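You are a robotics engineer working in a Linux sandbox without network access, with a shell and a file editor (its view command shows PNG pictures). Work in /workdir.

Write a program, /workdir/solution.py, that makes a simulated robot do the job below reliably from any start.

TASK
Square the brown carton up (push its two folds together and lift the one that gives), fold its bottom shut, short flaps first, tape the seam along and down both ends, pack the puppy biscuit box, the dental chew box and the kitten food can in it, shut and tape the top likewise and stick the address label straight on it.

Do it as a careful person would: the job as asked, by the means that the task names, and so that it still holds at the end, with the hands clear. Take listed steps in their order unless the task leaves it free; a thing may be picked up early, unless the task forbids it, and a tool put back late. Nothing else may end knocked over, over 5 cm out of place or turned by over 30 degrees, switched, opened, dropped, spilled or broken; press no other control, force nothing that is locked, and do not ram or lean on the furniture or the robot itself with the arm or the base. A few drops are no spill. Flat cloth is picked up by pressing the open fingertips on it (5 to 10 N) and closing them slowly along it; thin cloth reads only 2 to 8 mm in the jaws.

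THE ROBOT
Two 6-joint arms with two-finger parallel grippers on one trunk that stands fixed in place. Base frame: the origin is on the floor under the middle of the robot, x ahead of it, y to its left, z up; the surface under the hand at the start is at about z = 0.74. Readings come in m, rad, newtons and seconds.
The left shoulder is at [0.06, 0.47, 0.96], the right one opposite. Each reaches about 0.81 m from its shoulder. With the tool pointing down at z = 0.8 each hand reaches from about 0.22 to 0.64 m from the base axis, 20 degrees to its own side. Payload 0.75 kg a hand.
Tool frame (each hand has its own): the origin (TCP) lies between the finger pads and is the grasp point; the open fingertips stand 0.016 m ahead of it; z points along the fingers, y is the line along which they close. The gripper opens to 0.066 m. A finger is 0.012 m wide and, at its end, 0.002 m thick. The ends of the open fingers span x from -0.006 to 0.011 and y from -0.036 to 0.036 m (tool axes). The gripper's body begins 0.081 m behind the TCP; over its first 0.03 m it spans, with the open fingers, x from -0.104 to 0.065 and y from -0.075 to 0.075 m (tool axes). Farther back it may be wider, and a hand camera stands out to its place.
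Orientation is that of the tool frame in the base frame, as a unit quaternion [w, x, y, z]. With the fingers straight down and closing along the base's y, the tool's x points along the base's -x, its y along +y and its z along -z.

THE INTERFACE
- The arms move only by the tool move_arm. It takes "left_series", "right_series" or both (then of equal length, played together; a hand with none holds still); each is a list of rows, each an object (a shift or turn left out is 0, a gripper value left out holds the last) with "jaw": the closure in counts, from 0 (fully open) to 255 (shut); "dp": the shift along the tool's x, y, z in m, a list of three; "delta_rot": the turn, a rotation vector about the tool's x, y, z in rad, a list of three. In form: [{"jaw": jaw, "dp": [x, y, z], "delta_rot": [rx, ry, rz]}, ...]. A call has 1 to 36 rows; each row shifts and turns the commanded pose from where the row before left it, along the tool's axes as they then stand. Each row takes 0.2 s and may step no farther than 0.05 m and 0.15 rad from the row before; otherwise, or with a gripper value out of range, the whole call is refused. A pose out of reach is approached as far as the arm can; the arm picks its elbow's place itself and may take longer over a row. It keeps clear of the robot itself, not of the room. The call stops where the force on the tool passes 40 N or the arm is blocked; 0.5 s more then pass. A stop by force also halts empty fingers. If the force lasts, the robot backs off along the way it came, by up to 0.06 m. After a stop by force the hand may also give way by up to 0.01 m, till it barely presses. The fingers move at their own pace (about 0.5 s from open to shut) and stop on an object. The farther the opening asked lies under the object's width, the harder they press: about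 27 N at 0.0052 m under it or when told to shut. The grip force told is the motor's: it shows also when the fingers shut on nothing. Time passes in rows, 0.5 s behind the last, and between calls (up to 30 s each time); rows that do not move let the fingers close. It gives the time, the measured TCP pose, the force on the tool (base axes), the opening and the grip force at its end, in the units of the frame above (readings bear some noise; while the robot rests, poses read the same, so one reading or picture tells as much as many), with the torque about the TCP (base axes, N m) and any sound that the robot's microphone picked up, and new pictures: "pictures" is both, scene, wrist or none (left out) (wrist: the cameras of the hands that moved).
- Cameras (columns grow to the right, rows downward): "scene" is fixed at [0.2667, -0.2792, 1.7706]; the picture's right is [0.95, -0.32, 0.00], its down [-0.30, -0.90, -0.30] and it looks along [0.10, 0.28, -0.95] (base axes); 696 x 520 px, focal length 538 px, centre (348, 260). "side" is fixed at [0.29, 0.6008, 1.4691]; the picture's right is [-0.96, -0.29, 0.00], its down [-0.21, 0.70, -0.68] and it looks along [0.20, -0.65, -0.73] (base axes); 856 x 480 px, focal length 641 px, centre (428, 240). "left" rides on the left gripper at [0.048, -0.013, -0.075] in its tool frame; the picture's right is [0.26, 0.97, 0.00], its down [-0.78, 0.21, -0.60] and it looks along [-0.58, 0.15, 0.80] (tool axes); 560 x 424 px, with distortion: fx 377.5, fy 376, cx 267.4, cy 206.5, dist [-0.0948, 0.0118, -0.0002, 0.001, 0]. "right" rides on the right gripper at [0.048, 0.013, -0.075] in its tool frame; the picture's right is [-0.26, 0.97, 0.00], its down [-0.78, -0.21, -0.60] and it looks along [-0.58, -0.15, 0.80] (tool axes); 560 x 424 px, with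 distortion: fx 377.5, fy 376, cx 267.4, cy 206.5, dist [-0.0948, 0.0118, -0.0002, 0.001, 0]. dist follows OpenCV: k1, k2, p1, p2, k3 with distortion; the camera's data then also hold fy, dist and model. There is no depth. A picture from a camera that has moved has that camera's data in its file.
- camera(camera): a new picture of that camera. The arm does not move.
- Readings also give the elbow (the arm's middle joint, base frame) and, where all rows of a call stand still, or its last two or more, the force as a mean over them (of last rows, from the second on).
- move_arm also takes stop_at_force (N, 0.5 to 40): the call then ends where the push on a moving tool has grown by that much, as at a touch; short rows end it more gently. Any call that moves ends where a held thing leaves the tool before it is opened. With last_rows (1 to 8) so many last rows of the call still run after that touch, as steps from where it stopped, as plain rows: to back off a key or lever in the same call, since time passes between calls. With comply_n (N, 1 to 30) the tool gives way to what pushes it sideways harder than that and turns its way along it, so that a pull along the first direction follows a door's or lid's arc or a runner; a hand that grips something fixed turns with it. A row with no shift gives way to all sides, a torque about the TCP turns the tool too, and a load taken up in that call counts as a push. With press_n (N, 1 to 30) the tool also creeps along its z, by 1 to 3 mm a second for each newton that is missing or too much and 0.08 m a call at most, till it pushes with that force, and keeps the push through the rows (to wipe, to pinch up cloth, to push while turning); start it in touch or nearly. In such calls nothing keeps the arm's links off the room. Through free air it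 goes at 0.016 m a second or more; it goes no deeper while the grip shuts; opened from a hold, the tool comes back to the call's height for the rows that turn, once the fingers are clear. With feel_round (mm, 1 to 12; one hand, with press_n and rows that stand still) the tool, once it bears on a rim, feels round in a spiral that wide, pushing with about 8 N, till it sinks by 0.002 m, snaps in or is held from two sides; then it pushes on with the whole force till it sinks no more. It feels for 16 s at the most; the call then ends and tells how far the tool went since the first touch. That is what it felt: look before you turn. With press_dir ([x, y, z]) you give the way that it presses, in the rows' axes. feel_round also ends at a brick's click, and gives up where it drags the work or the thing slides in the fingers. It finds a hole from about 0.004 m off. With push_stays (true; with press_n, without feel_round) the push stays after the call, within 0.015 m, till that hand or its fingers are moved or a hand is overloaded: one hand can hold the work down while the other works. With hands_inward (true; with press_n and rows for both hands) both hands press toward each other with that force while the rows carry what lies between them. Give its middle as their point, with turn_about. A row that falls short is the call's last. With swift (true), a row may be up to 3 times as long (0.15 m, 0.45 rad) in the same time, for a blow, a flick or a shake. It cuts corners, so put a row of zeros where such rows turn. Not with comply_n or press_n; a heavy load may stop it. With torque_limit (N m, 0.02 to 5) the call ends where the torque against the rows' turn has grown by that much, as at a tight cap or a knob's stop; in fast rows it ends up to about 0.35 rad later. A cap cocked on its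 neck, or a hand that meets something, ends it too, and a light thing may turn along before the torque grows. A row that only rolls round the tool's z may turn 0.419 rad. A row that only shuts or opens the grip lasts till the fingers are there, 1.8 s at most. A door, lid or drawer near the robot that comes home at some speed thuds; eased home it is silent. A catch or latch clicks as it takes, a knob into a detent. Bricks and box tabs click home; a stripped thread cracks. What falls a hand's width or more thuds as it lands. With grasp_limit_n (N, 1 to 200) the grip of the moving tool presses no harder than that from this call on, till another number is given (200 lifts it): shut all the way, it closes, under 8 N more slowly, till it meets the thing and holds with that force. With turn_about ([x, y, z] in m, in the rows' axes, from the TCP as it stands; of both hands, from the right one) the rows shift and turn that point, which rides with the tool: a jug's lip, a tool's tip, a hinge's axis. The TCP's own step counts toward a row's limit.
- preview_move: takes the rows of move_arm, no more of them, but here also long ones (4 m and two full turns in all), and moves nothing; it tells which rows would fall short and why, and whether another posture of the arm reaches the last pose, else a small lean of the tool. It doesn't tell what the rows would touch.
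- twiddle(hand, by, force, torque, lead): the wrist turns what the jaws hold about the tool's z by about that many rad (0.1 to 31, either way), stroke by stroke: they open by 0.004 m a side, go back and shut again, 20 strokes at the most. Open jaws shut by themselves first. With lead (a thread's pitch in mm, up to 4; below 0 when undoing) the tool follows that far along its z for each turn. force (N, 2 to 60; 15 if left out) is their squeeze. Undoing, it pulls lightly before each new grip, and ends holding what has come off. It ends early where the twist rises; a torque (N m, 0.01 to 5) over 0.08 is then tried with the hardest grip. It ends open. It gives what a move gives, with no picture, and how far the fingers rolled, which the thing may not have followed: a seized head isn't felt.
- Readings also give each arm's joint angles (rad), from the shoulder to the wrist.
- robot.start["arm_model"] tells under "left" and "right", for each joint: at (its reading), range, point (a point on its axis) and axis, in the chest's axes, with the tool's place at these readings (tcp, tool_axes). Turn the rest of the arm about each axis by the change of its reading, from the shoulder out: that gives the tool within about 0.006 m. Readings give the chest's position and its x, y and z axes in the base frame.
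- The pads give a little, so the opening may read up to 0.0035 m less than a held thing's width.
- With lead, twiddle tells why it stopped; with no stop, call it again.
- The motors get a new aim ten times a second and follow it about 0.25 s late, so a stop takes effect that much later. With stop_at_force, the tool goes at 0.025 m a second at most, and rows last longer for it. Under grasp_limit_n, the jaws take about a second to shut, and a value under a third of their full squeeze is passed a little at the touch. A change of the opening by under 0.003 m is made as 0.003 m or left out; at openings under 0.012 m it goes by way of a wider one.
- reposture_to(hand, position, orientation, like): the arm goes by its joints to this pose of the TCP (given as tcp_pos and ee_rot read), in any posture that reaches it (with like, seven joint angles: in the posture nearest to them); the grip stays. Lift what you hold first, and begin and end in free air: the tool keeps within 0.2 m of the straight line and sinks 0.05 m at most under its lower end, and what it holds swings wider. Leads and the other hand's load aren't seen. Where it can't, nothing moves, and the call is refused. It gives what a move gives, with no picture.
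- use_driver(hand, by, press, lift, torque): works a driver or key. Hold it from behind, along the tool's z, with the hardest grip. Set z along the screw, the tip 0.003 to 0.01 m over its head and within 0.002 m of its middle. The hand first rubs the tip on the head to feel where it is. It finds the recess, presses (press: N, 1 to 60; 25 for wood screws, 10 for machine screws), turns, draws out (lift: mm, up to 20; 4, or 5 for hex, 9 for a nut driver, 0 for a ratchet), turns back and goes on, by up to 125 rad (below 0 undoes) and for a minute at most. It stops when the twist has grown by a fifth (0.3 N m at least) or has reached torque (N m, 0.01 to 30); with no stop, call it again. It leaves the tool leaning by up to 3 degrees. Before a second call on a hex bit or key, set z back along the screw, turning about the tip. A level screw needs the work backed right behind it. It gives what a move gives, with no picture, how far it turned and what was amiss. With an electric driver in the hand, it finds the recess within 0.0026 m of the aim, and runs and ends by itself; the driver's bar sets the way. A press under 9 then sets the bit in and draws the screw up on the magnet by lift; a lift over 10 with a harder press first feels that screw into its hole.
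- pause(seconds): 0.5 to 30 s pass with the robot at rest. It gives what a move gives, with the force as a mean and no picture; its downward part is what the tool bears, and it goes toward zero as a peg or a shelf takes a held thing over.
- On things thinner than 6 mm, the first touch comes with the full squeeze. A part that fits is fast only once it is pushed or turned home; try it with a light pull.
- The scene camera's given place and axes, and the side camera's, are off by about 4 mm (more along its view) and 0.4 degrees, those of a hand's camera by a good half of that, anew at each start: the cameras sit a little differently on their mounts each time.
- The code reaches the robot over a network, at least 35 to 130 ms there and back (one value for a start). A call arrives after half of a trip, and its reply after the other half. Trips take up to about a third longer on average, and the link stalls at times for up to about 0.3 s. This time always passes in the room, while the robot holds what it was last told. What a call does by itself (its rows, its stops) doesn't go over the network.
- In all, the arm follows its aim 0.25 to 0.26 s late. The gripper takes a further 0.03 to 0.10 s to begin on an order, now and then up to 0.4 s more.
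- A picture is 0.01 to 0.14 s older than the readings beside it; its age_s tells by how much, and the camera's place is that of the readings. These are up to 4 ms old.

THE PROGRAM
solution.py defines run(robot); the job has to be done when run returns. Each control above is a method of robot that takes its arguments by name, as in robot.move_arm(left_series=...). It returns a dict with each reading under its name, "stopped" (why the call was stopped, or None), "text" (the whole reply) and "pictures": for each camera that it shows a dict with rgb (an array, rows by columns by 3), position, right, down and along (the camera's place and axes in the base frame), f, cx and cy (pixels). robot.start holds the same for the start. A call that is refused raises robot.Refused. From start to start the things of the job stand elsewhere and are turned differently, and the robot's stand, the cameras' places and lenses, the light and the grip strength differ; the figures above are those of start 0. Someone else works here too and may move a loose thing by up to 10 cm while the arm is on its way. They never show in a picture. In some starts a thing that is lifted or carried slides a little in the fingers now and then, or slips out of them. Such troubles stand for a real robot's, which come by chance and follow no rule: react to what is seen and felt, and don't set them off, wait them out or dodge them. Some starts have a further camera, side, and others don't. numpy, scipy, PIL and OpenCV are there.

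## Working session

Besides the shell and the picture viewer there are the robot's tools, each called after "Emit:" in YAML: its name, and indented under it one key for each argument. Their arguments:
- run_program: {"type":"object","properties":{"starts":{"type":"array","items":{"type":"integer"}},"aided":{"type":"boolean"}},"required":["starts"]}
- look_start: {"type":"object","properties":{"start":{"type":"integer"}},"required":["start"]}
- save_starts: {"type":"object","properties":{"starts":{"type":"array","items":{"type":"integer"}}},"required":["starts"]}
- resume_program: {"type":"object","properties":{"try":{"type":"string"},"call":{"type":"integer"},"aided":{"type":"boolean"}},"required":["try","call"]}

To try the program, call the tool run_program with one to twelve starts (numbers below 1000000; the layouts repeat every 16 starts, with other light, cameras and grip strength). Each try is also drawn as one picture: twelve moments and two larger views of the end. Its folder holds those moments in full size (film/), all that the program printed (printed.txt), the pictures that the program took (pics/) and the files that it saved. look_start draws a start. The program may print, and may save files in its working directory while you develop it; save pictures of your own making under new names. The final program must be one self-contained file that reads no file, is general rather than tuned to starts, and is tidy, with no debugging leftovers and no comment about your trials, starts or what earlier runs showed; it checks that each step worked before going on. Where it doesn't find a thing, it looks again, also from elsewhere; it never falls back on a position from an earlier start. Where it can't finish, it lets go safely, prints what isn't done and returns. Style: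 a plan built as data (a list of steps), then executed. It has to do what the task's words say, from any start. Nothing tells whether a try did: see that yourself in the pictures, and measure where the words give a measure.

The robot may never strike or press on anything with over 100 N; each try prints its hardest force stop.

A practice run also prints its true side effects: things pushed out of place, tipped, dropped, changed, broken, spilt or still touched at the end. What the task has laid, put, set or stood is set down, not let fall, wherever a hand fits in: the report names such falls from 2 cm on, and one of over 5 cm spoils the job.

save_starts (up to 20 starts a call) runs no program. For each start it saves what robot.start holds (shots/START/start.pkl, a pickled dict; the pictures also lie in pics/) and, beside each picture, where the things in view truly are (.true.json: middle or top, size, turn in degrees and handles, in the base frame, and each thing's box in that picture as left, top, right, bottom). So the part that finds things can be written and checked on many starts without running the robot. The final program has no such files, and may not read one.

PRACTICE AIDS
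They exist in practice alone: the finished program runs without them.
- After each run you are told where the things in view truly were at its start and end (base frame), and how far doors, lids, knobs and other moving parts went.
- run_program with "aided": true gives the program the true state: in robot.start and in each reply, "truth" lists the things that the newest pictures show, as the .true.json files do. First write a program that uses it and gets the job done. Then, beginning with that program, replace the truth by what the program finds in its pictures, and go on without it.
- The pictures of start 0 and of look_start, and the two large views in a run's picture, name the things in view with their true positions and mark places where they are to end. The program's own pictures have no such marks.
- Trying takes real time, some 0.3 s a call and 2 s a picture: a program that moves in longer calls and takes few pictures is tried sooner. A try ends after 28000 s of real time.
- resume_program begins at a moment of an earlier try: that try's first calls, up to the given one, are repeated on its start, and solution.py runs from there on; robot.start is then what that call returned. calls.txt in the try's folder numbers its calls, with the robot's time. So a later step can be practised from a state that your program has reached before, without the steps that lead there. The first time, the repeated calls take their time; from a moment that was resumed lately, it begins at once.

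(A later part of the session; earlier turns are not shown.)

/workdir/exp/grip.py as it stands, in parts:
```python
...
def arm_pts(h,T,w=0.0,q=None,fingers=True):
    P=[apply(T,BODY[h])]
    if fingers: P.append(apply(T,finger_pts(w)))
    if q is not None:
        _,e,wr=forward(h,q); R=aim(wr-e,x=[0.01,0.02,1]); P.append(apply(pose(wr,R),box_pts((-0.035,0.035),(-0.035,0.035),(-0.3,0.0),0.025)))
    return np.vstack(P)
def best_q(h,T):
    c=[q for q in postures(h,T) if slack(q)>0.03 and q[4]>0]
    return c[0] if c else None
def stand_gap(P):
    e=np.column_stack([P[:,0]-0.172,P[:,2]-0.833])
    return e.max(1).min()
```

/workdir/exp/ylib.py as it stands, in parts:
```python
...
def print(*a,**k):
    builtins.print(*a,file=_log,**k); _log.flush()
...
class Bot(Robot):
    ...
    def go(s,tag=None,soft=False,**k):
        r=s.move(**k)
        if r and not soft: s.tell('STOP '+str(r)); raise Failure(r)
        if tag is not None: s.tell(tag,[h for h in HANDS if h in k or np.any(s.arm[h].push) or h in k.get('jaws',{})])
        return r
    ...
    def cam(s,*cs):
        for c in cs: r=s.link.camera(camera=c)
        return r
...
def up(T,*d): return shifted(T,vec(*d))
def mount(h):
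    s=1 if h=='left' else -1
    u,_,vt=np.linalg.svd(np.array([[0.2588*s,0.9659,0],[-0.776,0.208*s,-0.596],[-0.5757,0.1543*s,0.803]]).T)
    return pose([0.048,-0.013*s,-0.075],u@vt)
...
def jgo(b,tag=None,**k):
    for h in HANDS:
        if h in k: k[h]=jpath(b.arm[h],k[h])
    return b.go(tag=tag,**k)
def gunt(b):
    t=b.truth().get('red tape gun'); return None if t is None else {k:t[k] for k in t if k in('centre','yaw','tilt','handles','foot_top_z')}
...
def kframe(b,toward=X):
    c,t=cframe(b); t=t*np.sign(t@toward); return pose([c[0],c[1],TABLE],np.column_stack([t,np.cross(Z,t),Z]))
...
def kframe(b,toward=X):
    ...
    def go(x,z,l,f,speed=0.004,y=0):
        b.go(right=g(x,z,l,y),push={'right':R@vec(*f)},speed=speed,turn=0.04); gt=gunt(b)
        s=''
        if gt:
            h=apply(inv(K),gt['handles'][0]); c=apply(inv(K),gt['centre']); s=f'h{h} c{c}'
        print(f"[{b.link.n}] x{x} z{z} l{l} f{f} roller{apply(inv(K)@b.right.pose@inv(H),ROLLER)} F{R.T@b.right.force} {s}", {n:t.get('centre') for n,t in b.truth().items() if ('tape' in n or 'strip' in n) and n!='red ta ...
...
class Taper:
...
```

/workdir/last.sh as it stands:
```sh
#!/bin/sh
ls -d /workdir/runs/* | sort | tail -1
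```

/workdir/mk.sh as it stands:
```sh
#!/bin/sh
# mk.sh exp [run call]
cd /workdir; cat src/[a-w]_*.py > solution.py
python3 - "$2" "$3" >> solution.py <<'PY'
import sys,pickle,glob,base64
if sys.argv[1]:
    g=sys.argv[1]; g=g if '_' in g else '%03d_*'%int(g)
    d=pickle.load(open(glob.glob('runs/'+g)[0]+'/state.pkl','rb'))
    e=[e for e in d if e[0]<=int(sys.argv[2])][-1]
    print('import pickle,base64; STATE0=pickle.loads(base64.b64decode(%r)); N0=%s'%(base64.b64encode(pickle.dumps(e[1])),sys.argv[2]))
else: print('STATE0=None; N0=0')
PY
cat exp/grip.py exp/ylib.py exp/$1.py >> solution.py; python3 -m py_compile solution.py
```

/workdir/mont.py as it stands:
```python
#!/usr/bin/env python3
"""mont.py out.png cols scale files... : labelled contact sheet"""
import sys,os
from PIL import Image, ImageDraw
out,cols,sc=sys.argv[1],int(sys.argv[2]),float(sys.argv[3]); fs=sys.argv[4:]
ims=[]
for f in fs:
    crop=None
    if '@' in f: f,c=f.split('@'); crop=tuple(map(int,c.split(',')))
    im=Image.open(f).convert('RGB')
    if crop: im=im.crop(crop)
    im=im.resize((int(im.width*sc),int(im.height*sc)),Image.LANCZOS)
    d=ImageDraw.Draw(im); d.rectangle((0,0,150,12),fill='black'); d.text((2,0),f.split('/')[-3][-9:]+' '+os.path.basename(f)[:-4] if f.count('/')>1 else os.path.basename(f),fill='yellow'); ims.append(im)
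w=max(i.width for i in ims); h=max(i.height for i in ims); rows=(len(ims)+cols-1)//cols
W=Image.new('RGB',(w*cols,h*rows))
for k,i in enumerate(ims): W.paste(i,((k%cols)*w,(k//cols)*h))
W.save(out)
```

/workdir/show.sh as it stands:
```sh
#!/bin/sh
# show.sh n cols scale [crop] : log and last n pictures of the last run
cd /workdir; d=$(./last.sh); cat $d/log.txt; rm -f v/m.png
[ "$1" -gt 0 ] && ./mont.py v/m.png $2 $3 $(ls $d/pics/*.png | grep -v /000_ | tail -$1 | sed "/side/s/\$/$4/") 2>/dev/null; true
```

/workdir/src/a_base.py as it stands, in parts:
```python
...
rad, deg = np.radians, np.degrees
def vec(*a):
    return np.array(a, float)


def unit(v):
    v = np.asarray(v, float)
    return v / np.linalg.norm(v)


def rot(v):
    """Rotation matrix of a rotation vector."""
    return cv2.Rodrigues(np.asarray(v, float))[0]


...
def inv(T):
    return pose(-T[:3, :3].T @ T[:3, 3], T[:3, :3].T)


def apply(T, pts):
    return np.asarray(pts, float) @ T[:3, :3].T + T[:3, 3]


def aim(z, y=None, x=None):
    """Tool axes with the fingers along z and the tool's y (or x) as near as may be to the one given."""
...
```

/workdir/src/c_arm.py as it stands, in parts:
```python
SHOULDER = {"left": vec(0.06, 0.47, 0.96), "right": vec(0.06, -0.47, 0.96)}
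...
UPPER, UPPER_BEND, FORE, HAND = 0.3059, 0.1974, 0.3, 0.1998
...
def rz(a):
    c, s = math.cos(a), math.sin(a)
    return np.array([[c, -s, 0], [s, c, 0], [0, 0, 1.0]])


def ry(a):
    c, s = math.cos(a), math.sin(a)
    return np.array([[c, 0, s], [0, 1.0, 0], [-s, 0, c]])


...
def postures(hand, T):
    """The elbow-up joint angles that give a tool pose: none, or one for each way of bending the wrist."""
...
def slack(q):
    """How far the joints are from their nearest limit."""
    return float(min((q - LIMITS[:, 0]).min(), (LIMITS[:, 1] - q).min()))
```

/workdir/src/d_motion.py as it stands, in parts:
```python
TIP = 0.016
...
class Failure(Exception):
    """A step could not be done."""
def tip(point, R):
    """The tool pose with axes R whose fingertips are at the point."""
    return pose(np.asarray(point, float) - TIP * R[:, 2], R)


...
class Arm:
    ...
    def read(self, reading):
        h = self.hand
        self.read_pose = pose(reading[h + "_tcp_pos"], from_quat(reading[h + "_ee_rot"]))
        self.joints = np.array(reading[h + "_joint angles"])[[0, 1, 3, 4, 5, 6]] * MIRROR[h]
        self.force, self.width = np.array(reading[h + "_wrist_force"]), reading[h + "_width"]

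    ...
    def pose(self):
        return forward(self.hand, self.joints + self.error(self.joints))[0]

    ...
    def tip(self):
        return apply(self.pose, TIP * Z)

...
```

View /workdir/v/m.png

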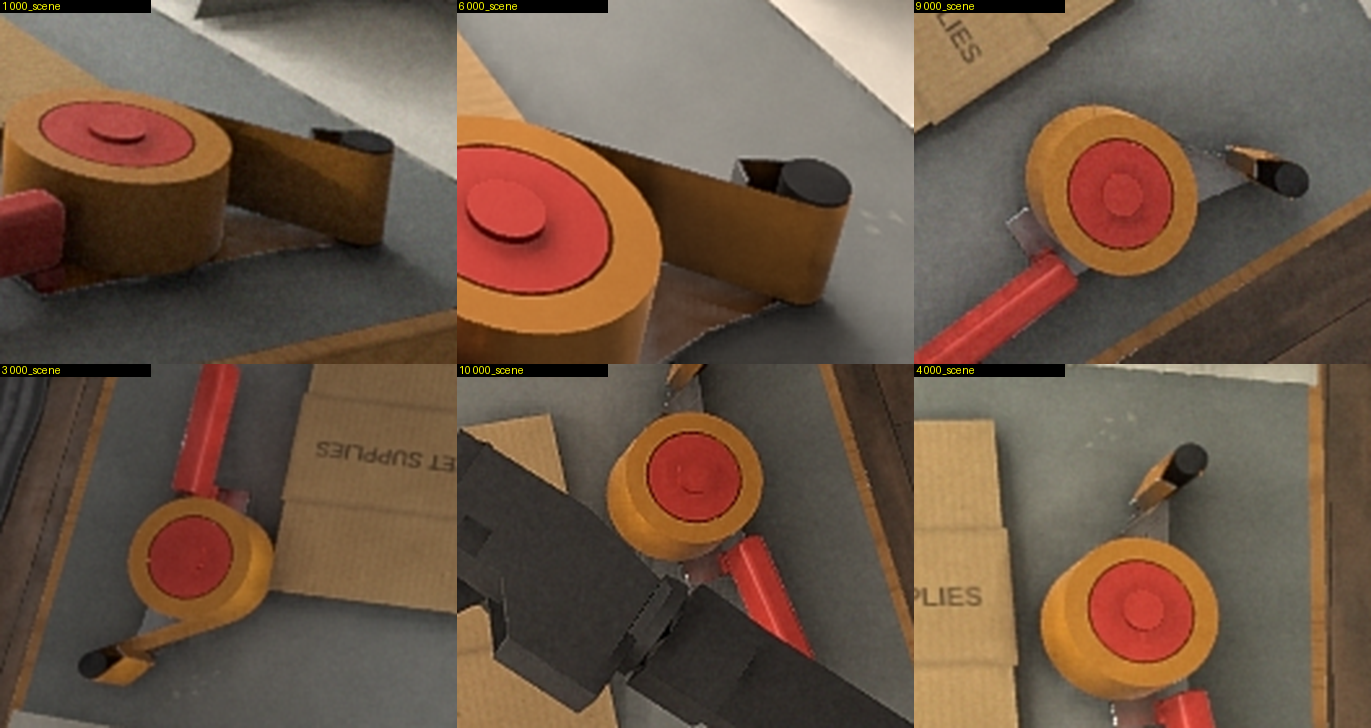

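```bash
cd /workdir; cat >> exp/ylib.py <<'EOF'
def look(b,h,eye,at,upv=Z):
    "put a wrist camera at eye looking at a point; any roll"
    best=None; z=unit(np.asarray(at)-eye); arm=b.arm[h]
    for r in np.arange(0,360,15):
        C=pose(eye,aim(z,y=-upv+0.01*X)@rz(rad(r))); T=C@inv(mount(h)); q=best_q(h,T)
        if q is None: continue
        P=arm_pts(h,T,0.0,q); c=np.abs(q-arm.q).sum()-2*min(slack(q),0.4)-5*min(P[:,2].min(),1.0)
        if stand_gap(P)>0.02 and (best is None or c<best[0]): best=(c,T)
    if best is None: raise Failure('no view')
    jgo(b,**{h:best[1]}); b.cam(h)
EOF
cat > exp/e60.py <<'EOF'
def main(b):
    K=b.mem['K']; H=b.mem['H']; t=Taper(b,K,H); t.off=vec(0.008,0.002,-0.006)
    for i in range(1,14):
        t.go(-0.19-0.01*i,0.12+0.004*i,20,learn=False)
        if 'snap' in b.reading['text']: break
        if i%3==0: b.cam('side')
    b.cam('side')
    b.go(left=up(b.left.goal,0,0.02,0.08),push={'left':0*Z}); b.go(right=up(b.right.goal,0,-0.1,0.15))
    look(b,'left',apply(K,[-0.24,0.12,0.30]),apply(K,[-0.124,0,0.16])); b.cam('side')
EOF
./mk.sh e60 78 293; tail -3 runs/078_start0/calls.txt
```

```text
294 691.5 s move_arm
295 691.6 s camera
296 691.7 s camera
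```

Emit:
resume_program:
  try: "runs/078_start0"
  call: 294
  aided: true

```text
start 0: the program crashed; ended at 696 s after 5 calls; force stops 0; side effects: wj carton back bottom is still touched; wj gun is still touched; picture: runs/079_start0/film.png
truly, at the start (base frame, m): brown carton middle [0.46, -0.113, 0.742], turned -90.0 degrees; puppy biscuit box middle [0.445, 0.137, 0.759], turned -86.0 degrees; brown carton inside top [0.415, -0.113, 0.828], turned -90.0 degrees; dental chew box middle [0.316, 0.192, 0.756], turned 68.0 degrees; kitten food can middle [0.369, 0.095, 0.759], turned -88.0 degrees; address label middle [0.575, 0.147, 0.815], turned -90.0 degrees; brown carton left bottom flap middle [0.37, -0.077, 0.749], turned to 0.0 degrees (shut 90.0, open 0.0); brown carton front bottom flap middle [0.366, -0.113, 0.742], turned to 0.0 degrees (shut 90.0, open 0.0); brown carton left wall middle [0.46, -0.077, 0.749], turned to 2.0 degrees (shut 90.0, open 0.0); orange ball middle [0.327, 0.301, 0.762], turned -90.0 degrees; brown carton back bottom flap middle [0.366, -0.282, 0.752], turned to 0.0 degrees (shut 90.0, open 0.0); blue ball middle [0.389, 0.301, 0.762], turned -90.0 degrees; brown carton back wall middle [0.46, -0.282, 0.752], turned to 178.0 degrees (shut 90.0, open 0.0); brown carton left top flap middle [0.55, -0.077, 0.749], turned to 0.0 degrees (shut 90.0, open 0.0); brown carton front top flap middle [0.554, -0.113, 0.742], turned to 0.0 degrees (shut 90.0, open 0.0); thumb nut middle [0.47, 0.27, 0.747], turned -90.0 degrees
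truly, at the end (base frame, m): brown carton middle [0.367, -0.215, 0.876], turned -22.0 degrees; puppy biscuit box middle [0.434, 0.099, 0.759], turned -87.0 degrees; brown carton inside top [0.4, -0.134, 0.921], turned -22.0 degrees; dental chew box middle [0.316, 0.192, 0.756], turned 68.0 degrees; kitten food can middle [0.369, 0.095, 0.759], turned -88.0 degrees; address label middle [0.575, 0.147, 0.815], turned -90.0 degrees; brown carton back bottom flap middle [0.417, -0.094, 0.927], turned to 90.3 degrees (shut 90.0, open 0.0); red tape gun middle [0.2, -0.049, 1.018], turned -22.0 degrees; brown carton left bottom flap middle [0.328, -0.104, 0.923], turned to 90.0 degrees (shut 90.0, open 0.0); brown carton back wall middle [0.434, -0.054, 0.876], turned to 90.1 degrees (shut 90.0, open 0.0); brown carton front bottom flap middle [0.384, -0.175, 0.927], turned to 90.1 degrees (shut 90.0, open 0.0); brown carton left wall middle [0.288, -0.088, 0.876], turned to 89.9 degrees (shut 90.0, open 0.0); brown carton right bottom flap middle [0.473, -0.164, 0.923], turned to 90.0 degrees (shut 90.0, open 0.0); brown carton back top flap middle [0.433, -0.055, 0.783], turned to 1.1 degrees (shut 90.0, open 0.0); brown carton right wall middle [0.513, -0.181, 0.876], turned to 89.9 degrees (shut 90.0, open 0.0); brown carton left top flap middle [0.288, -0.088, 0.787], turned to -0.0 degrees (shut 90.0, open 0.0)
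truly, parts that move: brown carton left bottom flap turns from 90 (shut) to 0 (open) degrees: 0 at the start, 0 to 90 on the way, 90 at the end; brown carton front bottom flap turns from 90 (shut) to 0 (open) degrees: 0 at the start, 0 to 90.3 on the way, 90.1 at the end; brown carton left wall turns from 90 (shut) to 0 (open) degrees: 2 at the start, 2 to 89.9 on the way, 89.9 at the end; brown carton back bottom flap turns from 90 (shut) to 0 (open) degrees: 0 at the start, 0 to 90.3 on the way, 90.3 at the end; brown carton back wall turns from 90 (shut) to 0 (open) degrees: 178 at the start, 90.1 to 178 on the way, 90.1 at the end; brown carton left top flap turns from 90 (shut) to 0 (open) degrees: 0 at the start, 0 to 0 on the way, -0 at the end; brown carton front top flap turns from 90 (shut) to 0 (open) degrees: 0 at the start, 0 to 2.7 on the way, 0.1 at the end; brown carton right bottom flap turns from 90 (shut) to 0 (open) degrees: 90 at the start, 90 to 90 on the way, 90 at the end
Traceback (most recent call last):
  File "solution.py", line 434, in run
    try: main(Bot(robot))
         ~~~~^^^^^^^^^^^^
  File "solution.py", line 581, in main
    b.go(left=up(b.left.goal,0,0.02,0.08),push={'left':0*Z}); b.go(right=up(b.right.goal,0,-0.1,0.15))
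    ~~~~^^^^^^^^^^^^^^^^^^^^^^^^^^^^^^^^^^^^^^^^^^^^^^^^^^^^
  File "solution.py", line 399, in go
    r=s.move(**k)
  File "solution.py", line 293, in move
    stopped = self.play({h: s[first:first + 36] for h, s in states.items()}, options)
  File "solution.py", line 395, in play
    r=Robot.play(s,*a); s.dump(); return r
  File "solution.py", line 306, in play
    self.take(self.link.move_arm(**series, **options))
              ~~~~~~~~~~~~~~~~~~^^^^^^^^^^^^^^^^^^^^^
  File "solution.py", line 379, in call
    r=f(**k); s.n+=1
Refused: row 1 steps farther than a row can; nothing moved
```

```bash
cd /workdir; ./show.sh 6 3 0.85 @330,0,856,400
```

```text
[294] x-0.200 z0.124 l20 f0 e[ 8.  4. -3.] off[ 8.  2. -6.] F[ 1. -4. -5.] slip w-4.4 v0.3
[295] x-0.210 z0.128 l20 f0 e[ 7.  5. -2.] off[ 8.  2. -6.] F[ 0. -3. -4.] slip w-3.6 v0.2
   TXT 296 heard: snap
[296] x-0.220 z0.132 l20 f0 e[ 7.  4. -3.] off[ 8.  2. -6.] F[ 2. -3. -5.] slip w-4.6 v-0.2
```

View /workdir/v/m.png

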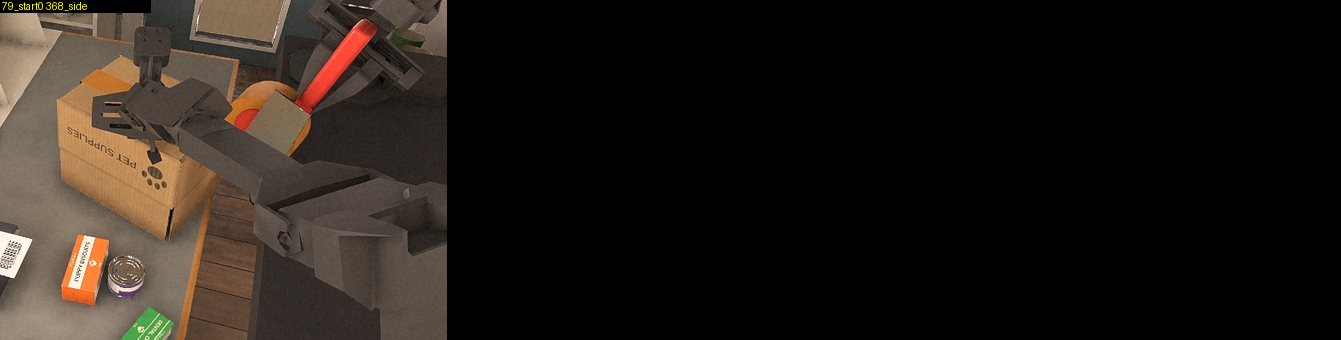

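```bash
cd /workdir; cat > exp/e61.py <<'EOF'
def main(b):
    K=b.mem['K']
    b.go(push={'left':0*Z}); b.go(left=up(b.left.goal,0,0.02,0.08),speed=0.015); b.go(right=up(b.right.goal,0,-0.1,0.15),speed=0.015)
    b.cam('side','scene')
    look(b,'left',apply(K,[-0.24,0.12,0.30]),apply(K,[-0.124,0,0.16]))
    look(b,'left',apply(K,[0.0,0.16,0.42]),apply(K,[0,0,0.19]))
EOF
./mk.sh e61 79 296; tail -3 runs/079_start0/calls.txt
```

```text
296 694.0 s move_arm
297 695.2 s move_arm
298 695.3 s camera
```

Emit:
resume_program:
  try: "runs/079_start0"
  call: 297
  aided: true

```text
start 0: the program ran to its end; ended at 713 s after 9 calls; force stops 0; side effects: wj gun is still touched; picture: runs/080_start0/film.png
truly, at the start (base frame, m): brown carton middle [0.46, -0.113, 0.742], turned -90.0 degrees; puppy biscuit box middle [0.445, 0.137, 0.759], turned -86.0 degrees; brown carton inside top [0.415, -0.113, 0.828], turned -90.0 degrees; dental chew box middle [0.316, 0.192, 0.756], turned 68.0 degrees; kitten food can middle [0.369, 0.095, 0.759], turned -88.0 degrees; address label middle [0.575, 0.147, 0.815], turned -90.0 degrees; brown carton left bottom flap middle [0.37, -0.077, 0.749], turned to 0.0 degrees (shut 90.0, open 0.0); brown carton front bottom flap middle [0.366, -0.113, 0.742], turned to 0.0 degrees (shut 90.0, open 0.0); brown carton left wall middle [0.46, -0.077, 0.749], turned to 2.0 degrees (shut 90.0, open 0.0); orange ball middle [0.327, 0.301, 0.762], turned -90.0 degrees; brown carton back bottom flap middle [0.366, -0.282, 0.752], turned to 0.0 degrees (shut 90.0, open 0.0); blue ball middle [0.389, 0.301, 0.762], turned -90.0 degrees; brown carton back wall middle [0.46, -0.282, 0.752], turned to 178.0 degrees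 (shut 90.0, open 0.0); brown carton left top flap middle [0.55, -0.077, 0.749], turned to 0.0 degrees (shut 90.0, open 0.0); brown carton front top flap middle [0.554, -0.113, 0.742], turned to 0.0 degrees (shut 90.0, open 0.0); thumb nut middle [0.47, 0.27, 0.747], turned -90.0 degrees
truly, at the end (base frame, m): brown carton middle [0.367, -0.215, 0.876], turned -22.0 degrees; puppy biscuit box middle [0.434, 0.099, 0.759], turned -87.0 degrees; brown carton inside top [0.4, -0.134, 0.921], turned -22.0 degrees; dental chew box middle [0.316, 0.192, 0.756], turned 68.0 degrees; kitten food can middle [0.369, 0.095, 0.759], turned -88.0 degrees; address label middle [0.575, 0.147, 0.815], turned -90.0 degrees; red tape gun middle [0.2, -0.154, 1.176], turned -19.0 degrees; brown carton back bottom flap middle [0.417, -0.094, 0.927], turned to 90.3 degrees (shut 90.0, open 0.0); brown carton right bottom flap middle [0.473, -0.164, 0.923], turned to 90.0 degrees (shut 90.0, open 0.0); brown carton left bottom flap middle [0.328, -0.104, 0.923], turned to 90.0 degrees (shut 90.0, open 0.0); brown carton back wall middle [0.434, -0.054, 0.876], turned to 90.1 degrees (shut 90.0, open 0.0); brown carton front bottom flap middle [0.383, -0.175, 0.927], turned to 90.1 degrees (shut 90.0, open 0.0); brown carton right wall middle [0.513, -0.181, 0.876], turned to 89.9 degrees (shut 90.0, open 0.0); brown carton left wall middle [0.288, -0.088, 0.876], turned to 89.9 degrees (shut 90.0, open 0.0); brown carton back top flap middle [0.433, -0.055, 0.783], turned to 1.1 degrees (shut 90.0, open 0.0); brown carton left top flap middle [0.288, -0.088, 0.787], turned to -0.0 degrees (shut 90.0, open 0.0)
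truly, parts that move: brown carton left bottom flap turns from 90 (shut) to 0 (open) degrees: 0 at the start, 0 to 90 on the way, 90 at the end; brown carton front bottom flap turns from 90 (shut) to 0 (open) degrees: 0 at the start, 0 to 90.2 on the way, 90.1 at the end; brown carton left wall turns from 90 (shut) to 0 (open) degrees: 2 at the start, 2 to 89.9 on the way, 89.9 at the end; brown carton back bottom flap turns from 90 (shut) to 0 (open) degrees: 0 at the start, 0 to 90.3 on the way, 90.3 at the end; brown carton back wall turns from 90 (shut) to 0 (open) degrees: 178 at the start, 90.1 to 178 on the way, 90.1 at the end; brown carton left top flap turns from 90 (shut) to 0 (open) degrees: 0 at the start, 0 to 0 on the way, -0 at the end; brown carton front top flap turns from 90 (shut) to 0 (open) degrees: 0 at the start, 0 to 0.1 on the way, 0.1 at the end; brown carton right bottom flap turns from 90 (shut) to 0 (open) degrees: 90 at the start, 90 to 90 on the way, 90 at the end
```

```bash
cd /workdir; ./show.sh 4 2 1.0 @300,0,856,420
```

```text
(no output)
```

View /workdir/v/m.png

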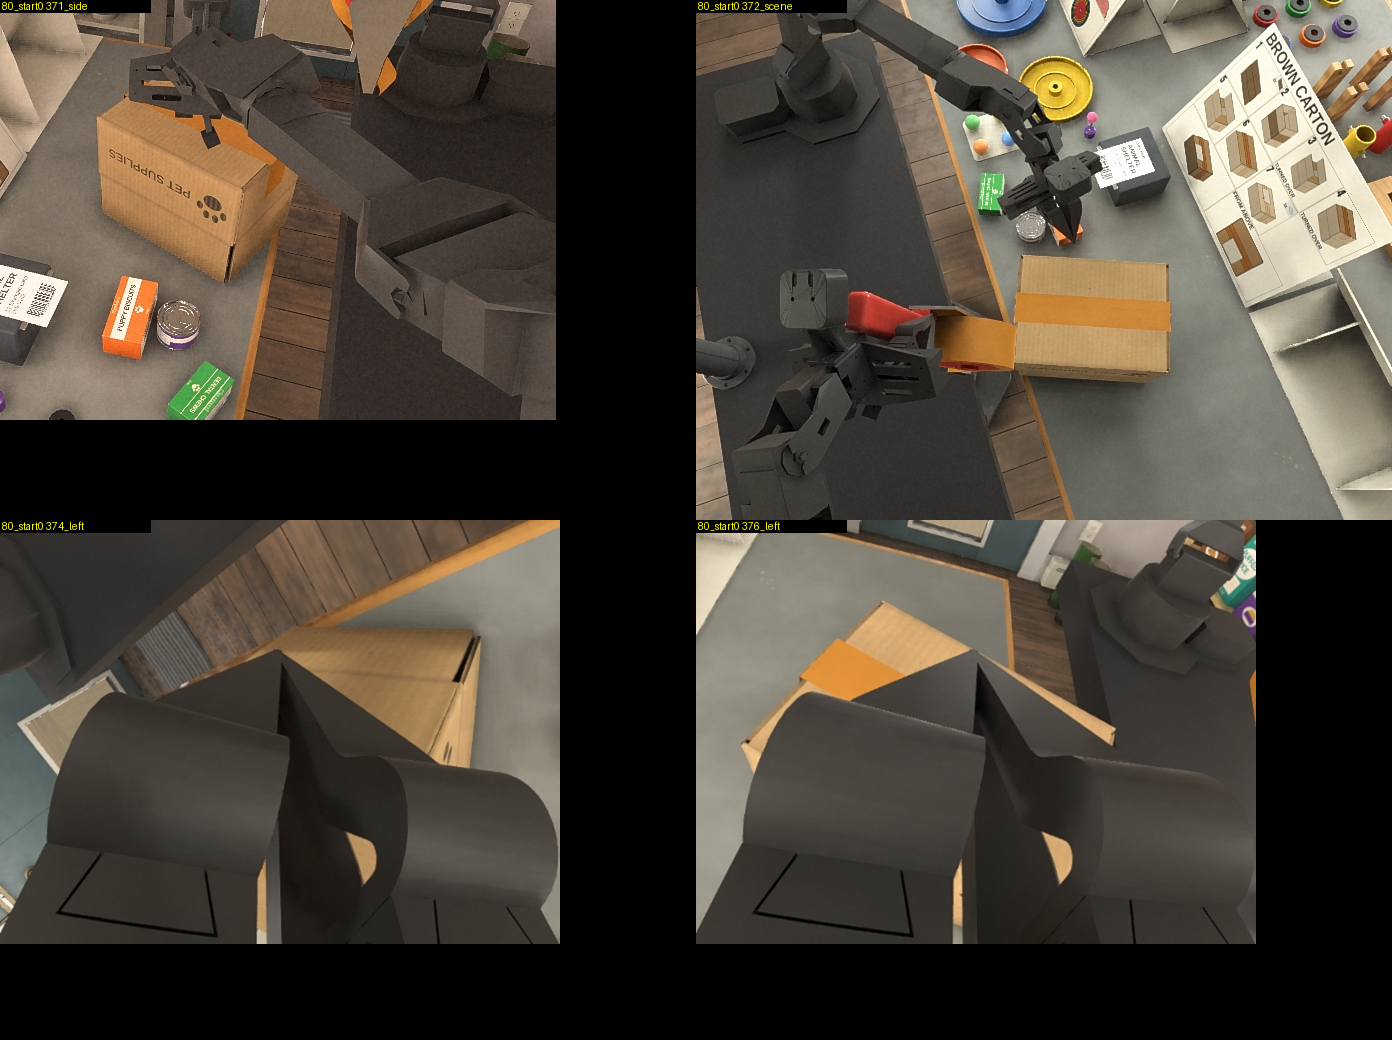

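```bash
cd /workdir; cat > /tmp/r5.py <<'EOF'
exec(open('/workdir/exp/off.py').read())
for yaw,c in ((-22,(0.40,-0.135)),(0,(0.41,-0.13))):
  K=pose([*c,0.74],rz(rad(yaw)))
  for h,s in (('left',1),('right',-1)):
    for z in (0.122,0.19):
      for tilt in (0,15):
        T=K@tip([0,s*0.089,z],aim([0,-s,-math.tan(rad(tilt))],x=-Z)); print(yaw,h,z,tilt,[q.round(2) for q in postures(h,T)],np.linalg.norm(T[:3,3]-HAND*T[:3,2]-SHOULDER[h]).round(3))
EOF
python3 /tmp/r5.py; cat exp/e41.py | head -40; tail -3 runs/080_start0/calls.txt
```

```text
-22 left 0.122 0 [array([-0.62,  1.18,  0.93, -1.69,  1.37,  2.13]), array([-0.62,  1.18,  0.93,  1.45, -1.37, -1.01])] 0.566
-22 left 0.122 15 [array([-0.63,  1.06,  0.98, -1.44,  1.24,  1.99]), array([-0.63,  1.06,  0.98,  1.7 , -1.24, -1.16])] 0.56
-22 left 0.19 0 [array([-0.62,  1.03,  1.  , -1.68,  1.36,  2.04]), array([-0.62,  1.03,  1.  ,  1.47, -1.36, -1.1 ])] 0.558
-22 left 0.19 15 [array([-0.63,  0.94,  0.99, -1.4 ,  1.26,  1.86]), array([-0.63,  0.94,  0.99,  1.74, -1.26, -1.28])] 0.559
-22 right 0.122 0 [array([ 0.23,  0.65,  2.48,  2.18,  1.57, -3.14]), array([ 0.23,  0.65,  2.48, -0.96, -1.57,  0.01])] 0.252
-22 right 0.122 15 [array([ 0.25,  0.41,  2.53,  2.15,  1.19, -2.96]), array([ 0.25,  0.41,  2.53, -0.99, -1.19,  0.18])] 0.24
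-22 right 0.19 0 [array([ 0.23,  0.35,  2.55,  2.17,  1.43, -2.94]), array([ 0.23,  0.35,  2.55, -0.97, -1.43,  0.2 ])] 0.234
-22 right 0.19 15 [array([ 0.25,  0.12,  2.53,  2.03,  1.05, -2.69]), array([ 0.25,  0.12,  2.53, -1.11, -1.05,  0.45])] 0.238
0 left 0.122 0 [array([-0.7 ,  0.9 ,  1.57, -2.16,  1.16,  2.6 ]), array([-0.7 ,  0.9 ,  1.57,  0.98, -1.16, -0.54])] 0.468
0 left 0.122 15 [array([-0.71,  0.78,  1.59, -1.93,  0.89,  2.39]), array([-0.71,  0.78,  1.59,  1.22, -0.89, -0.75])] 0.465
0 left 0.19 0 [array([-0.7 ,  0.74,  1.62, -2.11,  1.1 ,  2.49]), array([-0.7 ,  0.74,  1.62,  1.03, -1.1 , -0.65])] 0.459
0 left 0.19 15 [array([-0.71,  0.63,  1.6 , -1.81,  0.85,  2.22]), array([-0.71,  0.63,  1.6 ,  1.33, -0.85, -0.93])] 0.463
0 right 0.122 0 [array([ 0.1 ,  0.73,  2.05,  1.66,  1.54, -2.78]), array([ 0.1 ,  0.73,  2.05, -1.48, -1.54,  0.36])] 0.365
0 right 0.122 15 [array([ 0.12,  0.56,  2.09,  1.55,  1.28, -2.63]), array([ 0.12,  0.56,  2.09, -1.59, -1.28,  0.51])] 0.355
0 right 0.19 0 [array([ 0.1 ,  0.52,  2.1 ,  1.66,  1.52, -2.62]), array([ 0.1 ,  0.52,  2.1 , -1.48, -1.52,  0.52])] 0.353
0 right 0.19 15 [array([ 0.12,  0.37,  2.09,  1.5 ,  1.29, -2.43]), array([ 0.12,  0.37,  2.09, -1.65, -1.29,  0.71])] 0.354
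def main(b):
    f=flap(b,'right bottom flap'); print(f)
    n=unit(np.cross(f['axis'],Z)); n=n*np.sign(n[1]); P=vec(*f['pivot'])
    R=aim(-Z+n*0.47,x=n)
    def at(a,r=0.068,out=0.0):
        a=rad(a); d=Z*math.cos(a)+n*math.sin(a); m=Z*math.sin(a)-n*math.cos(a)
        return tip(P+r*d+m*(0.006+out),R)
    b.go(right=up(b.right.goal,0,-0.05,0.1),jaws={'right':0},left=up(b.left.goal,0,0.03,0.03))
    print(postures('right',at(0)),b.right.q)
    jgo(b,right=at(0,out=0.03))
    for a in (0,10,20,30,45,60,75,90):
        b.go(f'a{a}',right=at(a),speed=0.006)
    b.cam('side')
    b.go('back',right=[at(a) for a in (75,60,45,30)],speed=0.006)
    b.go('again',right=[at(a) for a in (45,60,75,90,105,120,130)],speed=0.006)
    b.go('back',right=[at(a) for a in (120,105,90,75,60)],speed=0.006); b.wait(10); b.cam('side')
304 705.2 s camera
305 712.4 s move_arm
306 712.5 s camera
```

```bash
cd /workdir; cat >> exp/ylib.py <<'EOF'
def putgun(b):
    G=pose([0.382,-0.541,0.769],rz(rad(5))); H1=b.mem['H']
    t=rad(40); H0=pose([0.056,0,-0.009],aim(vec(math.sin(t),0,-math.cos(t)),x=X)); T=G@H0; b.right.touch=TIP*Z
    jgo(b,right=up(T,0,0.02,0.22),speed=0.015,turn=0.07); b.go(right=up(T,0,0,0.05),speed=0.012); print(gunt(b))
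    b.right.load=(0.2,b.right.load[1]); b.go(right=up(T,0,0,0.012),speed=0.005)
    b.right.load=(0,np.zeros(3)); b.go('down',right=T,speed=0.005); print(gunt(b))
    b.go(right=[T]*4,jaws={'right':0.045},soft=True); b.go('off',right=up(T,0,0,0.08),soft=True); print(gunt(b))
def tumble(b,K,half,z0,z1,turn,zup,f=4,x0=0.0):
    "squeeze along K's y at height z0, roll by turn about y, set down with the pivot at z1"
    def poses(z,a,out=0.0):
        ph=a/turn; t0,t1=rad(15),rad(15 if abs(turn)>2 else 0)
        Rr=ry(a)@aim(Y,x=-Z); tl=rot(-X*(t0*max(0,1-3*ph)+t1*max(0,3*ph-2)))
        return dict(left=K@tip([x0,half+out,z],aim([0,-1,-0.27],x=-Z)),right=K@tip([x0,-half-out,z],tl@Rr))
    n=K[:3,1]
    jgo(b,None,**{h:up(T,0,0,0.08) for h,T in poses(z0,0,0.04).items()},jaws={'left':0,'right':0.066})
    b.go(**poses(z0,0,0.02)); b.go('touch',**poses(z0,0),speed=0.005); b.go('squeeze',**poses(z0,0),push={'left':-f*n,'right':f*n}); b.cam('side')
    b.go('lift',**poses(zup,0),speed=0.01)
    for k in range(3):
        P=[poses(zup,turn*(k+s)/3) for s in np.linspace(0.1,1,10)]
        b.go('roll',left=[p['left'] for p in P],right=[p['right'] for p in P],turn=0.11); b.cam('side')
    b.go('down',**poses(z1,turn),speed=0.008); b.cam('side')
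    b.go('free',**poses(z1,turn,0.02),push={'left':0*Z,'right':0*Z},speed=0.008,soft=True)
    b.go(**{h:up(T,0,0,0.12) for h,T in poses(z1,turn,0.04).items()}); b.cam('side')
EOF
cat > exp/e62.py <<'EOF'
def main(b):
    putgun(b)
    K=kframe(b); print(K)
    b.go(right=up(b.right.goal,0,0,0.12))
    tumble(b,K,0.089,0.102,0.087,b.mem.get('sg',1)*SG*math.pi,0.18)
EOF
python3 - <<'EOF'
exec(open('/workdir/exp/off.py').read())
K=pose([0.40,-0.135,0.74],rz(rad(-22)))
for a in (-1,1): print(a,postures('right',K@tip([0,-0.089,0.18],ry(a*math.pi/2)@aim(Y,x=-Z)))[0])
EOF
```

```text
-1 [0.228  0.3952 2.5417 2.1729 1.4538 1.7391]
1 [ 0.228   0.3952  2.5417  2.1729  1.4538 -1.4025]
```

```bash
cd /workdir; sed -i "s/b.mem.get('sg',1)\*SG\*//" exp/e62.py; ./mk.sh e62 80 304
```

```text
(no output)
```

Emit:
resume_program:
  try: "runs/080_start0"
  call: 305
  aided: true

```text
start 0: the program ran to its end; ended at 761 s after 12 calls; force stops 0; side effects: none; picture: runs/081_start0/film.png
truly, at the start (base frame, m): brown carton middle [0.46, -0.113, 0.742], turned -90.0 degrees; puppy biscuit box middle [0.445, 0.137, 0.759], turned -86.0 degrees; brown carton inside top [0.415, -0.113, 0.828], turned -90.0 degrees; dental chew box middle [0.316, 0.192, 0.756], turned 68.0 degrees; kitten food can middle [0.369, 0.095, 0.759], turned -88.0 degrees; address label middle [0.575, 0.147, 0.815], turned -90.0 degrees; brown carton left bottom flap middle [0.37, -0.077, 0.749], turned to 0.0 degrees (shut 90.0, open 0.0); brown carton front bottom flap middle [0.366, -0.113, 0.742], turned to 0.0 degrees (shut 90.0, open 0.0); brown carton left wall middle [0.46, -0.077, 0.749], turned to 2.0 degrees (shut 90.0, open 0.0); orange ball middle [0.327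, 0.301, 0.762], turned -90.0 degrees; brown carton back bottom flap middle [0.366, -0.282, 0.752], turned to 0.0 degrees (shut 90.0, open 0.0); blue ball middle [0.389, 0.301, 0.762], turned -90.0 degrees; brown carton back wall middle [0.46, -0.282, 0.752], turned to 178.0 degrees (shut 90.0, open 0.0); brown carton left top flap middle [0.55, -0.077, 0.749], turned to 0.0 degrees (shut 90.0, open 0.0); brown carton front top flap middle [0.554, -0.113, 0.742], turned to 0.0 degrees (shut 90.0, open 0.0); thumb nut middle [0.47, 0.27, 0.747], turned -90.0 degrees
truly, at the end (base frame, m): brown carton middle [0.367, -0.215, 0.876], turned -22.0 degrees; puppy biscuit box middle [0.434, 0.099, 0.759], turned -87.0 degrees; brown carton inside top [0.4, -0.134, 0.921], turned -22.0 degrees; dental chew box middle [0.316, 0.192, 0.756], turned 68.0 degrees; kitten food can middle [0.369, 0.095, 0.759], turned -88.0 degrees; address label middle [0.575, 0.147, 0.815], turned -90.0 degrees; brown carton back wall middle [0.434, -0.054, 0.876], turned to 90.1 degrees (shut 90.0, open 0.0); brown carton back bottom flap middle [0.417, -0.094, 0.927], turned to 90.3 degrees (shut 90.0, open 0.0); brown carton front bottom flap middle [0.383, -0.175, 0.927], turned to 90.1 degrees (shut 90.0, open 0.0); brown carton back top flap middle [0.433, -0.055, 0.783], turned to 1.1 degrees (shut 90.0, open 0.0); brown carton front top flap middle [0.367, -0.214, 0.783], turned to 0.1 degrees (shut 90.0, open 0.0); brown carton left bottom flap middle [0.328, -0.104, 0.923], turned to 90.0 degrees (shut 90.0, open 0.0); brown carton right bottom flap middle [0.473, -0.164, 0.923], turned to 90.0 degrees (shut 90.0, open 0.0); brown carton left wall middle [0.288, -0.088, 0.876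], turned to 89.9 degrees (shut 90.0, open 0.0); brown carton right wall middle [0.513, -0.181, 0.876], turned to 89.9 degrees (shut 90.0, open 0.0); brown carton left top flap middle [0.288, -0.088, 0.787], turned to -0.0 degrees (shut 90.0, open 0.0)
truly, parts that move: brown carton left bottom flap turns from 90 (shut) to 0 (open) degrees: 0 at the start, 0 to 90 on the way, 90 at the end; brown carton front bottom flap turns from 90 (shut) to 0 (open) degrees: 0 at the start, 0 to 90.2 on the way, 90.1 at the end; brown carton left wall turns from 90 (shut) to 0 (open) degrees: 2 at the start, 2 to 89.9 on the way, 89.9 at the end; brown carton back bottom flap turns from 90 (shut) to 0 (open) degrees: 0 at the start, 0 to 90.3 on the way, 90.3 at the end; brown carton back wall turns from 90 (shut) to 0 (open) degrees: 178 at the start, 90.1 to 178 on the way, 90.1 at the end; brown carton left top flap turns from 90 (shut) to 0 (open) degrees: 0 at the start, 0 to 0 on the way, -0 at the end; brown carton front top flap turns from 90 (shut) to 0 (open) degrees: 0 at the start, 0 to 0.1 on the way, 0.1 at the end; brown carton right bottom flap turns from 90 (shut) to 0 (open) degrees: 90 at the start, 90 to 90 on the way, 90 at the end
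```

```bash
cd /workdir; ./show.sh 6 3 0.9 @250,0,760,380
```

```text
{'centre': [0.481, -0.517, 0.812], 'yaw': 4.0, 'tilt': 9, 'foot_top_z': [0.758, 0.866], 'handles': [[0.391, -0.541, 0.828]]}
[310] down t=737.0 C[0.367, -0.215, 0.876] yaw-22.0 tilt90 bbf=90.3 bw=90.1 fbf=90.1 lbf=90.0 lw=89.9 rbf=90.0 rw=89.9 
      r tip[ 0.447 -0.536  0.75 ] e[-1. -1.  2.] r[-0.1 -0.2 -0.1] F[-3.7  0.8  6.7] w0.0218
{'centre': [0.478, -0.519, 0.769], 'yaw': 4.0, 'tilt': 0, 'foot_top_z': [0.74, 0.798], 'handles': [[0.386, -0.543, 0.769]]}
[312] off t=740.1 C[0.367, -0.215, 0.876] yaw-22.0 tilt90 bbf=90.3 bw=90.1 fbf=90.1 lbf=90.0 lw=89.9 rbf=90.0 rw=89.9 
      r tip[ 0.447 -0.537  0.829] e[-1. -2.  1.] r[ 0.5 -0.3 -0.6] F[-0.9  0.6 -1.7] w0.0449
{'centre': [0.478, -0.519, 0.769], 'yaw': 4.0, 'tilt': 0, 'foot_top_z': [0.74, 0.798], 'handles': [[0.386, -0.543, 0.769]]}
[[ 0.924  0.382  0.     0.4  ]
 [-0.382  0.924  0.    -0.135]
 [-0.    -0.     1.     0.74 ]
 [ 0.     0.     0.     1.   ]]
FAIL the right arm cannot reach [ 0.353 -0.25   0.846]ls: cannot access '/workdir/runs/081_start0/pics/*.png': No such file or directory
```

View /workdir/v/m.png

```text
The path /workdir/v/m.png does not exist. Please provide a valid path.
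```

```bash
cd /workdir; sed -i "s/Rr=ry(a)@aim(Y,x=-Z)/Rr=ry(a+0.25)@aim(Y,x=-Z)/" exp/ylib.py; cat > exp/e62.py <<'EOF'
def main(b):
    K=kframe(b)
    tumble(b,K,0.089,0.102,0.087,math.pi,0.18)
EOF
./mk.sh e62 81 313; tail -4 runs/081_start0/calls.txt
```

```text
314 741.7 s move_arm
315 749.7 s move_arm
316 757.5 s move_arm
317 760.5 s move_arm
```

Emit:
resume_program:
  try: "runs/081_start0"
  call: 314
  aided: true

```text
start 0: the program ran to its end; ended at 781 s after 19 calls; force stops 0; side effects: none; picture: runs/082_start0/film.png
truly, at the start (base frame, m): brown carton middle [0.46, -0.113, 0.742], turned -90.0 degrees; puppy biscuit box middle [0.445, 0.137, 0.759], turned -86.0 degrees; brown carton inside top [0.415, -0.113, 0.828], turned -90.0 degrees; dental chew box middle [0.316, 0.192, 0.756], turned 68.0 degrees; kitten food can middle [0.369, 0.095, 0.759], turned -88.0 degrees; address label middle [0.575, 0.147, 0.815], turned -90.0 degrees; brown carton left bottom flap middle [0.37, -0.077, 0.749], turned to 0.0 degrees (shut 90.0, open 0.0); brown carton front bottom flap middle [0.366, -0.113, 0.742], turned to 0.0 degrees (shut 90.0, open 0.0); brown carton left wall middle [0.46, -0.077, 0.749], turned to 2.0 degrees (shut 90.0, open 0.0); orange ball middle [0.327, 0.301, 0.762], turned -90.0 degrees; brown carton back bottom flap middle [0.366, -0.282, 0.752], turned to 0.0 degrees (shut 90.0, open 0.0); blue ball middle [0.389, 0.301, 0.762], turned -90.0 degrees; brown carton back wall middle [0.46, -0.282, 0.752], turned to 178.0 degrees (shut 90.0, open 0.0); brown carton left top flap middle [0.55, -0.077, 0.749], turned to 0.0 degrees (shut 90.0, open 0.0); brown carton front top flap middle [0.554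, -0.113, 0.742], turned to 0.0 degrees (shut 90.0, open 0.0); thumb nut middle [0.47, 0.27, 0.747], turned -90.0 degrees
truly, at the end (base frame, m): brown carton middle [0.35, -0.211, 0.792], turned 157.0 degrees; puppy biscuit box middle [0.434, 0.099, 0.759], turned -87.0 degrees; brown carton inside top [0.384, -0.131, 0.748], turned 157.0 degrees; dental chew box middle [0.316, 0.192, 0.756], turned 68.0 degrees; kitten food can middle [0.369, 0.095, 0.759], turned -88.0 degrees; address label middle [0.575, 0.147, 0.815], turned -90.0 degrees; brown carton front top flap middle [0.35, -0.211, 0.886], turned to 0.1 degrees (shut 90.0, open 0.0); brown carton back top flap middle [0.417, -0.052, 0.886], turned to 0.9 degrees (shut 90.0, open 0.0); brown carton back wall middle [0.417, -0.051, 0.792], turned to 90.1 degrees (shut 90.0, open 0.0); brown carton left top flap middle [0.496, -0.178, 0.882], turned to 0.0 degrees (shut 90.0, open 0.0); brown carton right top flap middle [0.271, -0.084, 0.882], turned to -0.0 degrees (shut 90.0, open 0.0); brown carton front bottom flap middle [0.367, -0.171, 0.742], turned to 90.1 degrees (shut 90.0, open 0.0); brown carton back bottom flap middle [0.401, -0.091, 0.742], turned to 90.2 degrees (shut 90.0, open 0.0); brown carton left wall middle [0.496, -0.178, 0.792], turned to 89.9 degrees (shut 90.0, open 0.0); brown carton right wall middle [0.271, -0.084, 0.792], turned to 89.9 degrees (shut 90.0, open 0.0); brown carton left bottom flap middle [0.456, -0.162, 0.746], turned to 90.0 degrees (shut 90.0, open 0.0)
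truly, parts that move: brown carton left bottom flap turns from 90 (shut) to 0 (open) degrees: 0 at the start, 0 to 90 on the way, 90 at the end; brown carton front bottom flap turns from 90 (shut) to 0 (open) degrees: 0 at the start, 0 to 90.1 on the way, 90.1 at the end; brown carton left wall turns from 90 (shut) to 0 (open) degrees: 2 at the start, 2 to 89.9 on the way, 89.9 at the end; brown carton back bottom flap turns from 90 (shut) to 0 (open) degrees: 0 at the start, 0 to 90.3 on the way, 90.2 at the end; brown carton back wall turns from 90 (shut) to 0 (open) degrees: 178 at the start, 90.1 to 178 on the way, 90.1 at the end; brown carton left top flap turns from 90 (shut) to 0 (open) degrees: 0 at the start, 0 to 0 on the way, 0 at the end; brown carton front top flap turns from 90 (shut) to 0 (open) degrees: 0 at the start, 0 to 0.1 on the way, 0.1 at the end; brown carton right bottom flap turns from 90 (shut) to 0 (open) degrees: 90 at the start, 90 to 90 on the way, 90 at the end
```

```bash
cd /workdir; ./show.sh 6 3 0.9 @250,0,760,380
```

```text
[318] touch t=762.6 C[0.367, -0.216, 0.876] yaw-23.0 tilt90 bbf=90.3 bw=90.1 fbf=90.1 lbf=90.0 lw=89.9 rbf=90.0 rw=89.9 
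      l tip[ 0.432 -0.051  0.843] e[-2.  1.  1.] r[-0.1  0.1  0.2] F[-4.9  4.2  2. ] w0.0
      r tip[ 0.366 -0.218  0.844] e[-0. -2.  2.] r[-0.1 -0.2 -0. ] F[-1.  -1.3  2.1] w0.066
[319] squeeze t=763.4 C[0.366, -0.215, 0.876] yaw-23.0 tilt90 bbf=90.3 bw=90.1 fbf=90.1 lbf=90.0 lw=89.9 rbf=90.0 rw=89.9 
      l tip[ 0.433 -0.052  0.842] e[-1.  1.  0.] r[-0.   0.   0.3] F[-1.2  5.5  0.7] w0.0
      r tip[ 0.365 -0.218  0.844] e[-1. -1.  2.] r[-0.1 -0.   0.1] F[-4.  -3.9  1.3] w0.066
[321] lift t=765.8 C[0.371, -0.219, 0.933] yaw-24.0 tilt87 bbf=90.3 bw=90.1 fbf=90.1 lbf=90.0 lw=89.9 rbf=90.0 rw=89.9 
      l tip[ 0.432 -0.052  0.918] e[-2.  1. -2.] r[ 0.   0.4 -0.3] F[ 2.2  2.3 -3.4] w0.0
      r tip[ 0.365 -0.216  0.924] e[-2.  0.  4.] r[ 0.1 -0.4  0.3] F[-1.4 -3.2 -3. ] w0.066
[322] roll t=768.4 C[0.362, -0.216, 0.91] yaw136.0 tilt88 bbf=90.3 bw=90.1 fbf=90.1 lbf=90.0 lw=89.9 rbf=90.0 rw=89.9 
      l tip[ 0.433 -0.052  0.923] e[-2.  0.  3.] r[-0.  -0.1 -0.2] F[ 2.9  3.2 -1.7] w0.0
      r tip[ 0.366 -0.219  0.92 ] e[-1. -2.  0.] r[-0.5  0.3 -0. ] F[-2.7 -4.3  0.7] w0.066
[324] roll t=771.1 C[0.355, -0.212, 0.92] yaw155.0 tilt97 bbf=90.2 bw=90.1 fbf=90.1 lbf=90.0 lw=89.9 rbf=90.0 rw=89.9 
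      l tip[ 0.434 -0.051  0.924] e[-0.  1.  4.] r[-0.1 -0.2 -0.1] F[ 3.4  2.5 -1.9] w0.0
      r tip[ 0.367 -0.219  0.92 ] e[ 0. -2.  0.] r[-0.1  0.  -0.1] F[-4.2 -3.6  0.3] w0.066
[326] roll t=774.0 C[0.36, -0.211, 0.934] yaw155.0 tilt99 bbf=90.2 bw=90.1 fbf=90.1 lbf=90.0 lw=89.9 rbf=90.0 rw=89.9 
      l tip[ 0.437 -0.049  0.925] e[2. 3. 5.] r[-0.1 -0.3  0.3] F[ 4.8  4.3 -2.1] w0.0
      r tip[ 0.364 -0.217  0.923] e[-2. -1.  3.] r[-0.  -0.6  0.6] F[-3.7 -6.1 -2.8] w0.066
[328] down t=777.1 C[0.356, -0.208, 0.846] yaw155.0 tilt101 bbf=90.2 bw=90.1 fbf=90.1 lbf=90.0 lw=89.9 rbf=90.0 rw=89.9 
      l tip[ 0.436 -0.05   0.827] e[1. 2. 0.] r[-0.1  0.1  0.5] F[-0.9  7.8  1.6] w0.0
      r tip[ 0.361 -0.215  0.829] e[-5.  2.  2.] r[-0.   0.2  1.1] F[-4.  -4.8  2.2] w0.066
[330] free t=778.5 C[0.35, -0.211, 0.792] yaw157.0 tilt90 bbf=90.2 bw=90.1 fbf=90.1 lbf=90.0 lw=89.9 rbf=90.0 rw=89.9 
      l tip[ 0.442 -0.032  0.828] e[-1.  2.  1.] r[-0.2  0.1  0.1] F[ 5.7 -4.1 -2.3] w0.0
      r tip[ 0.361 -0.236  0.83 ] e[ 2. -1.  2.] r[ 0.2 -0.1  0. ] F[ 1.8  0.9 -1.9] w0.066
```

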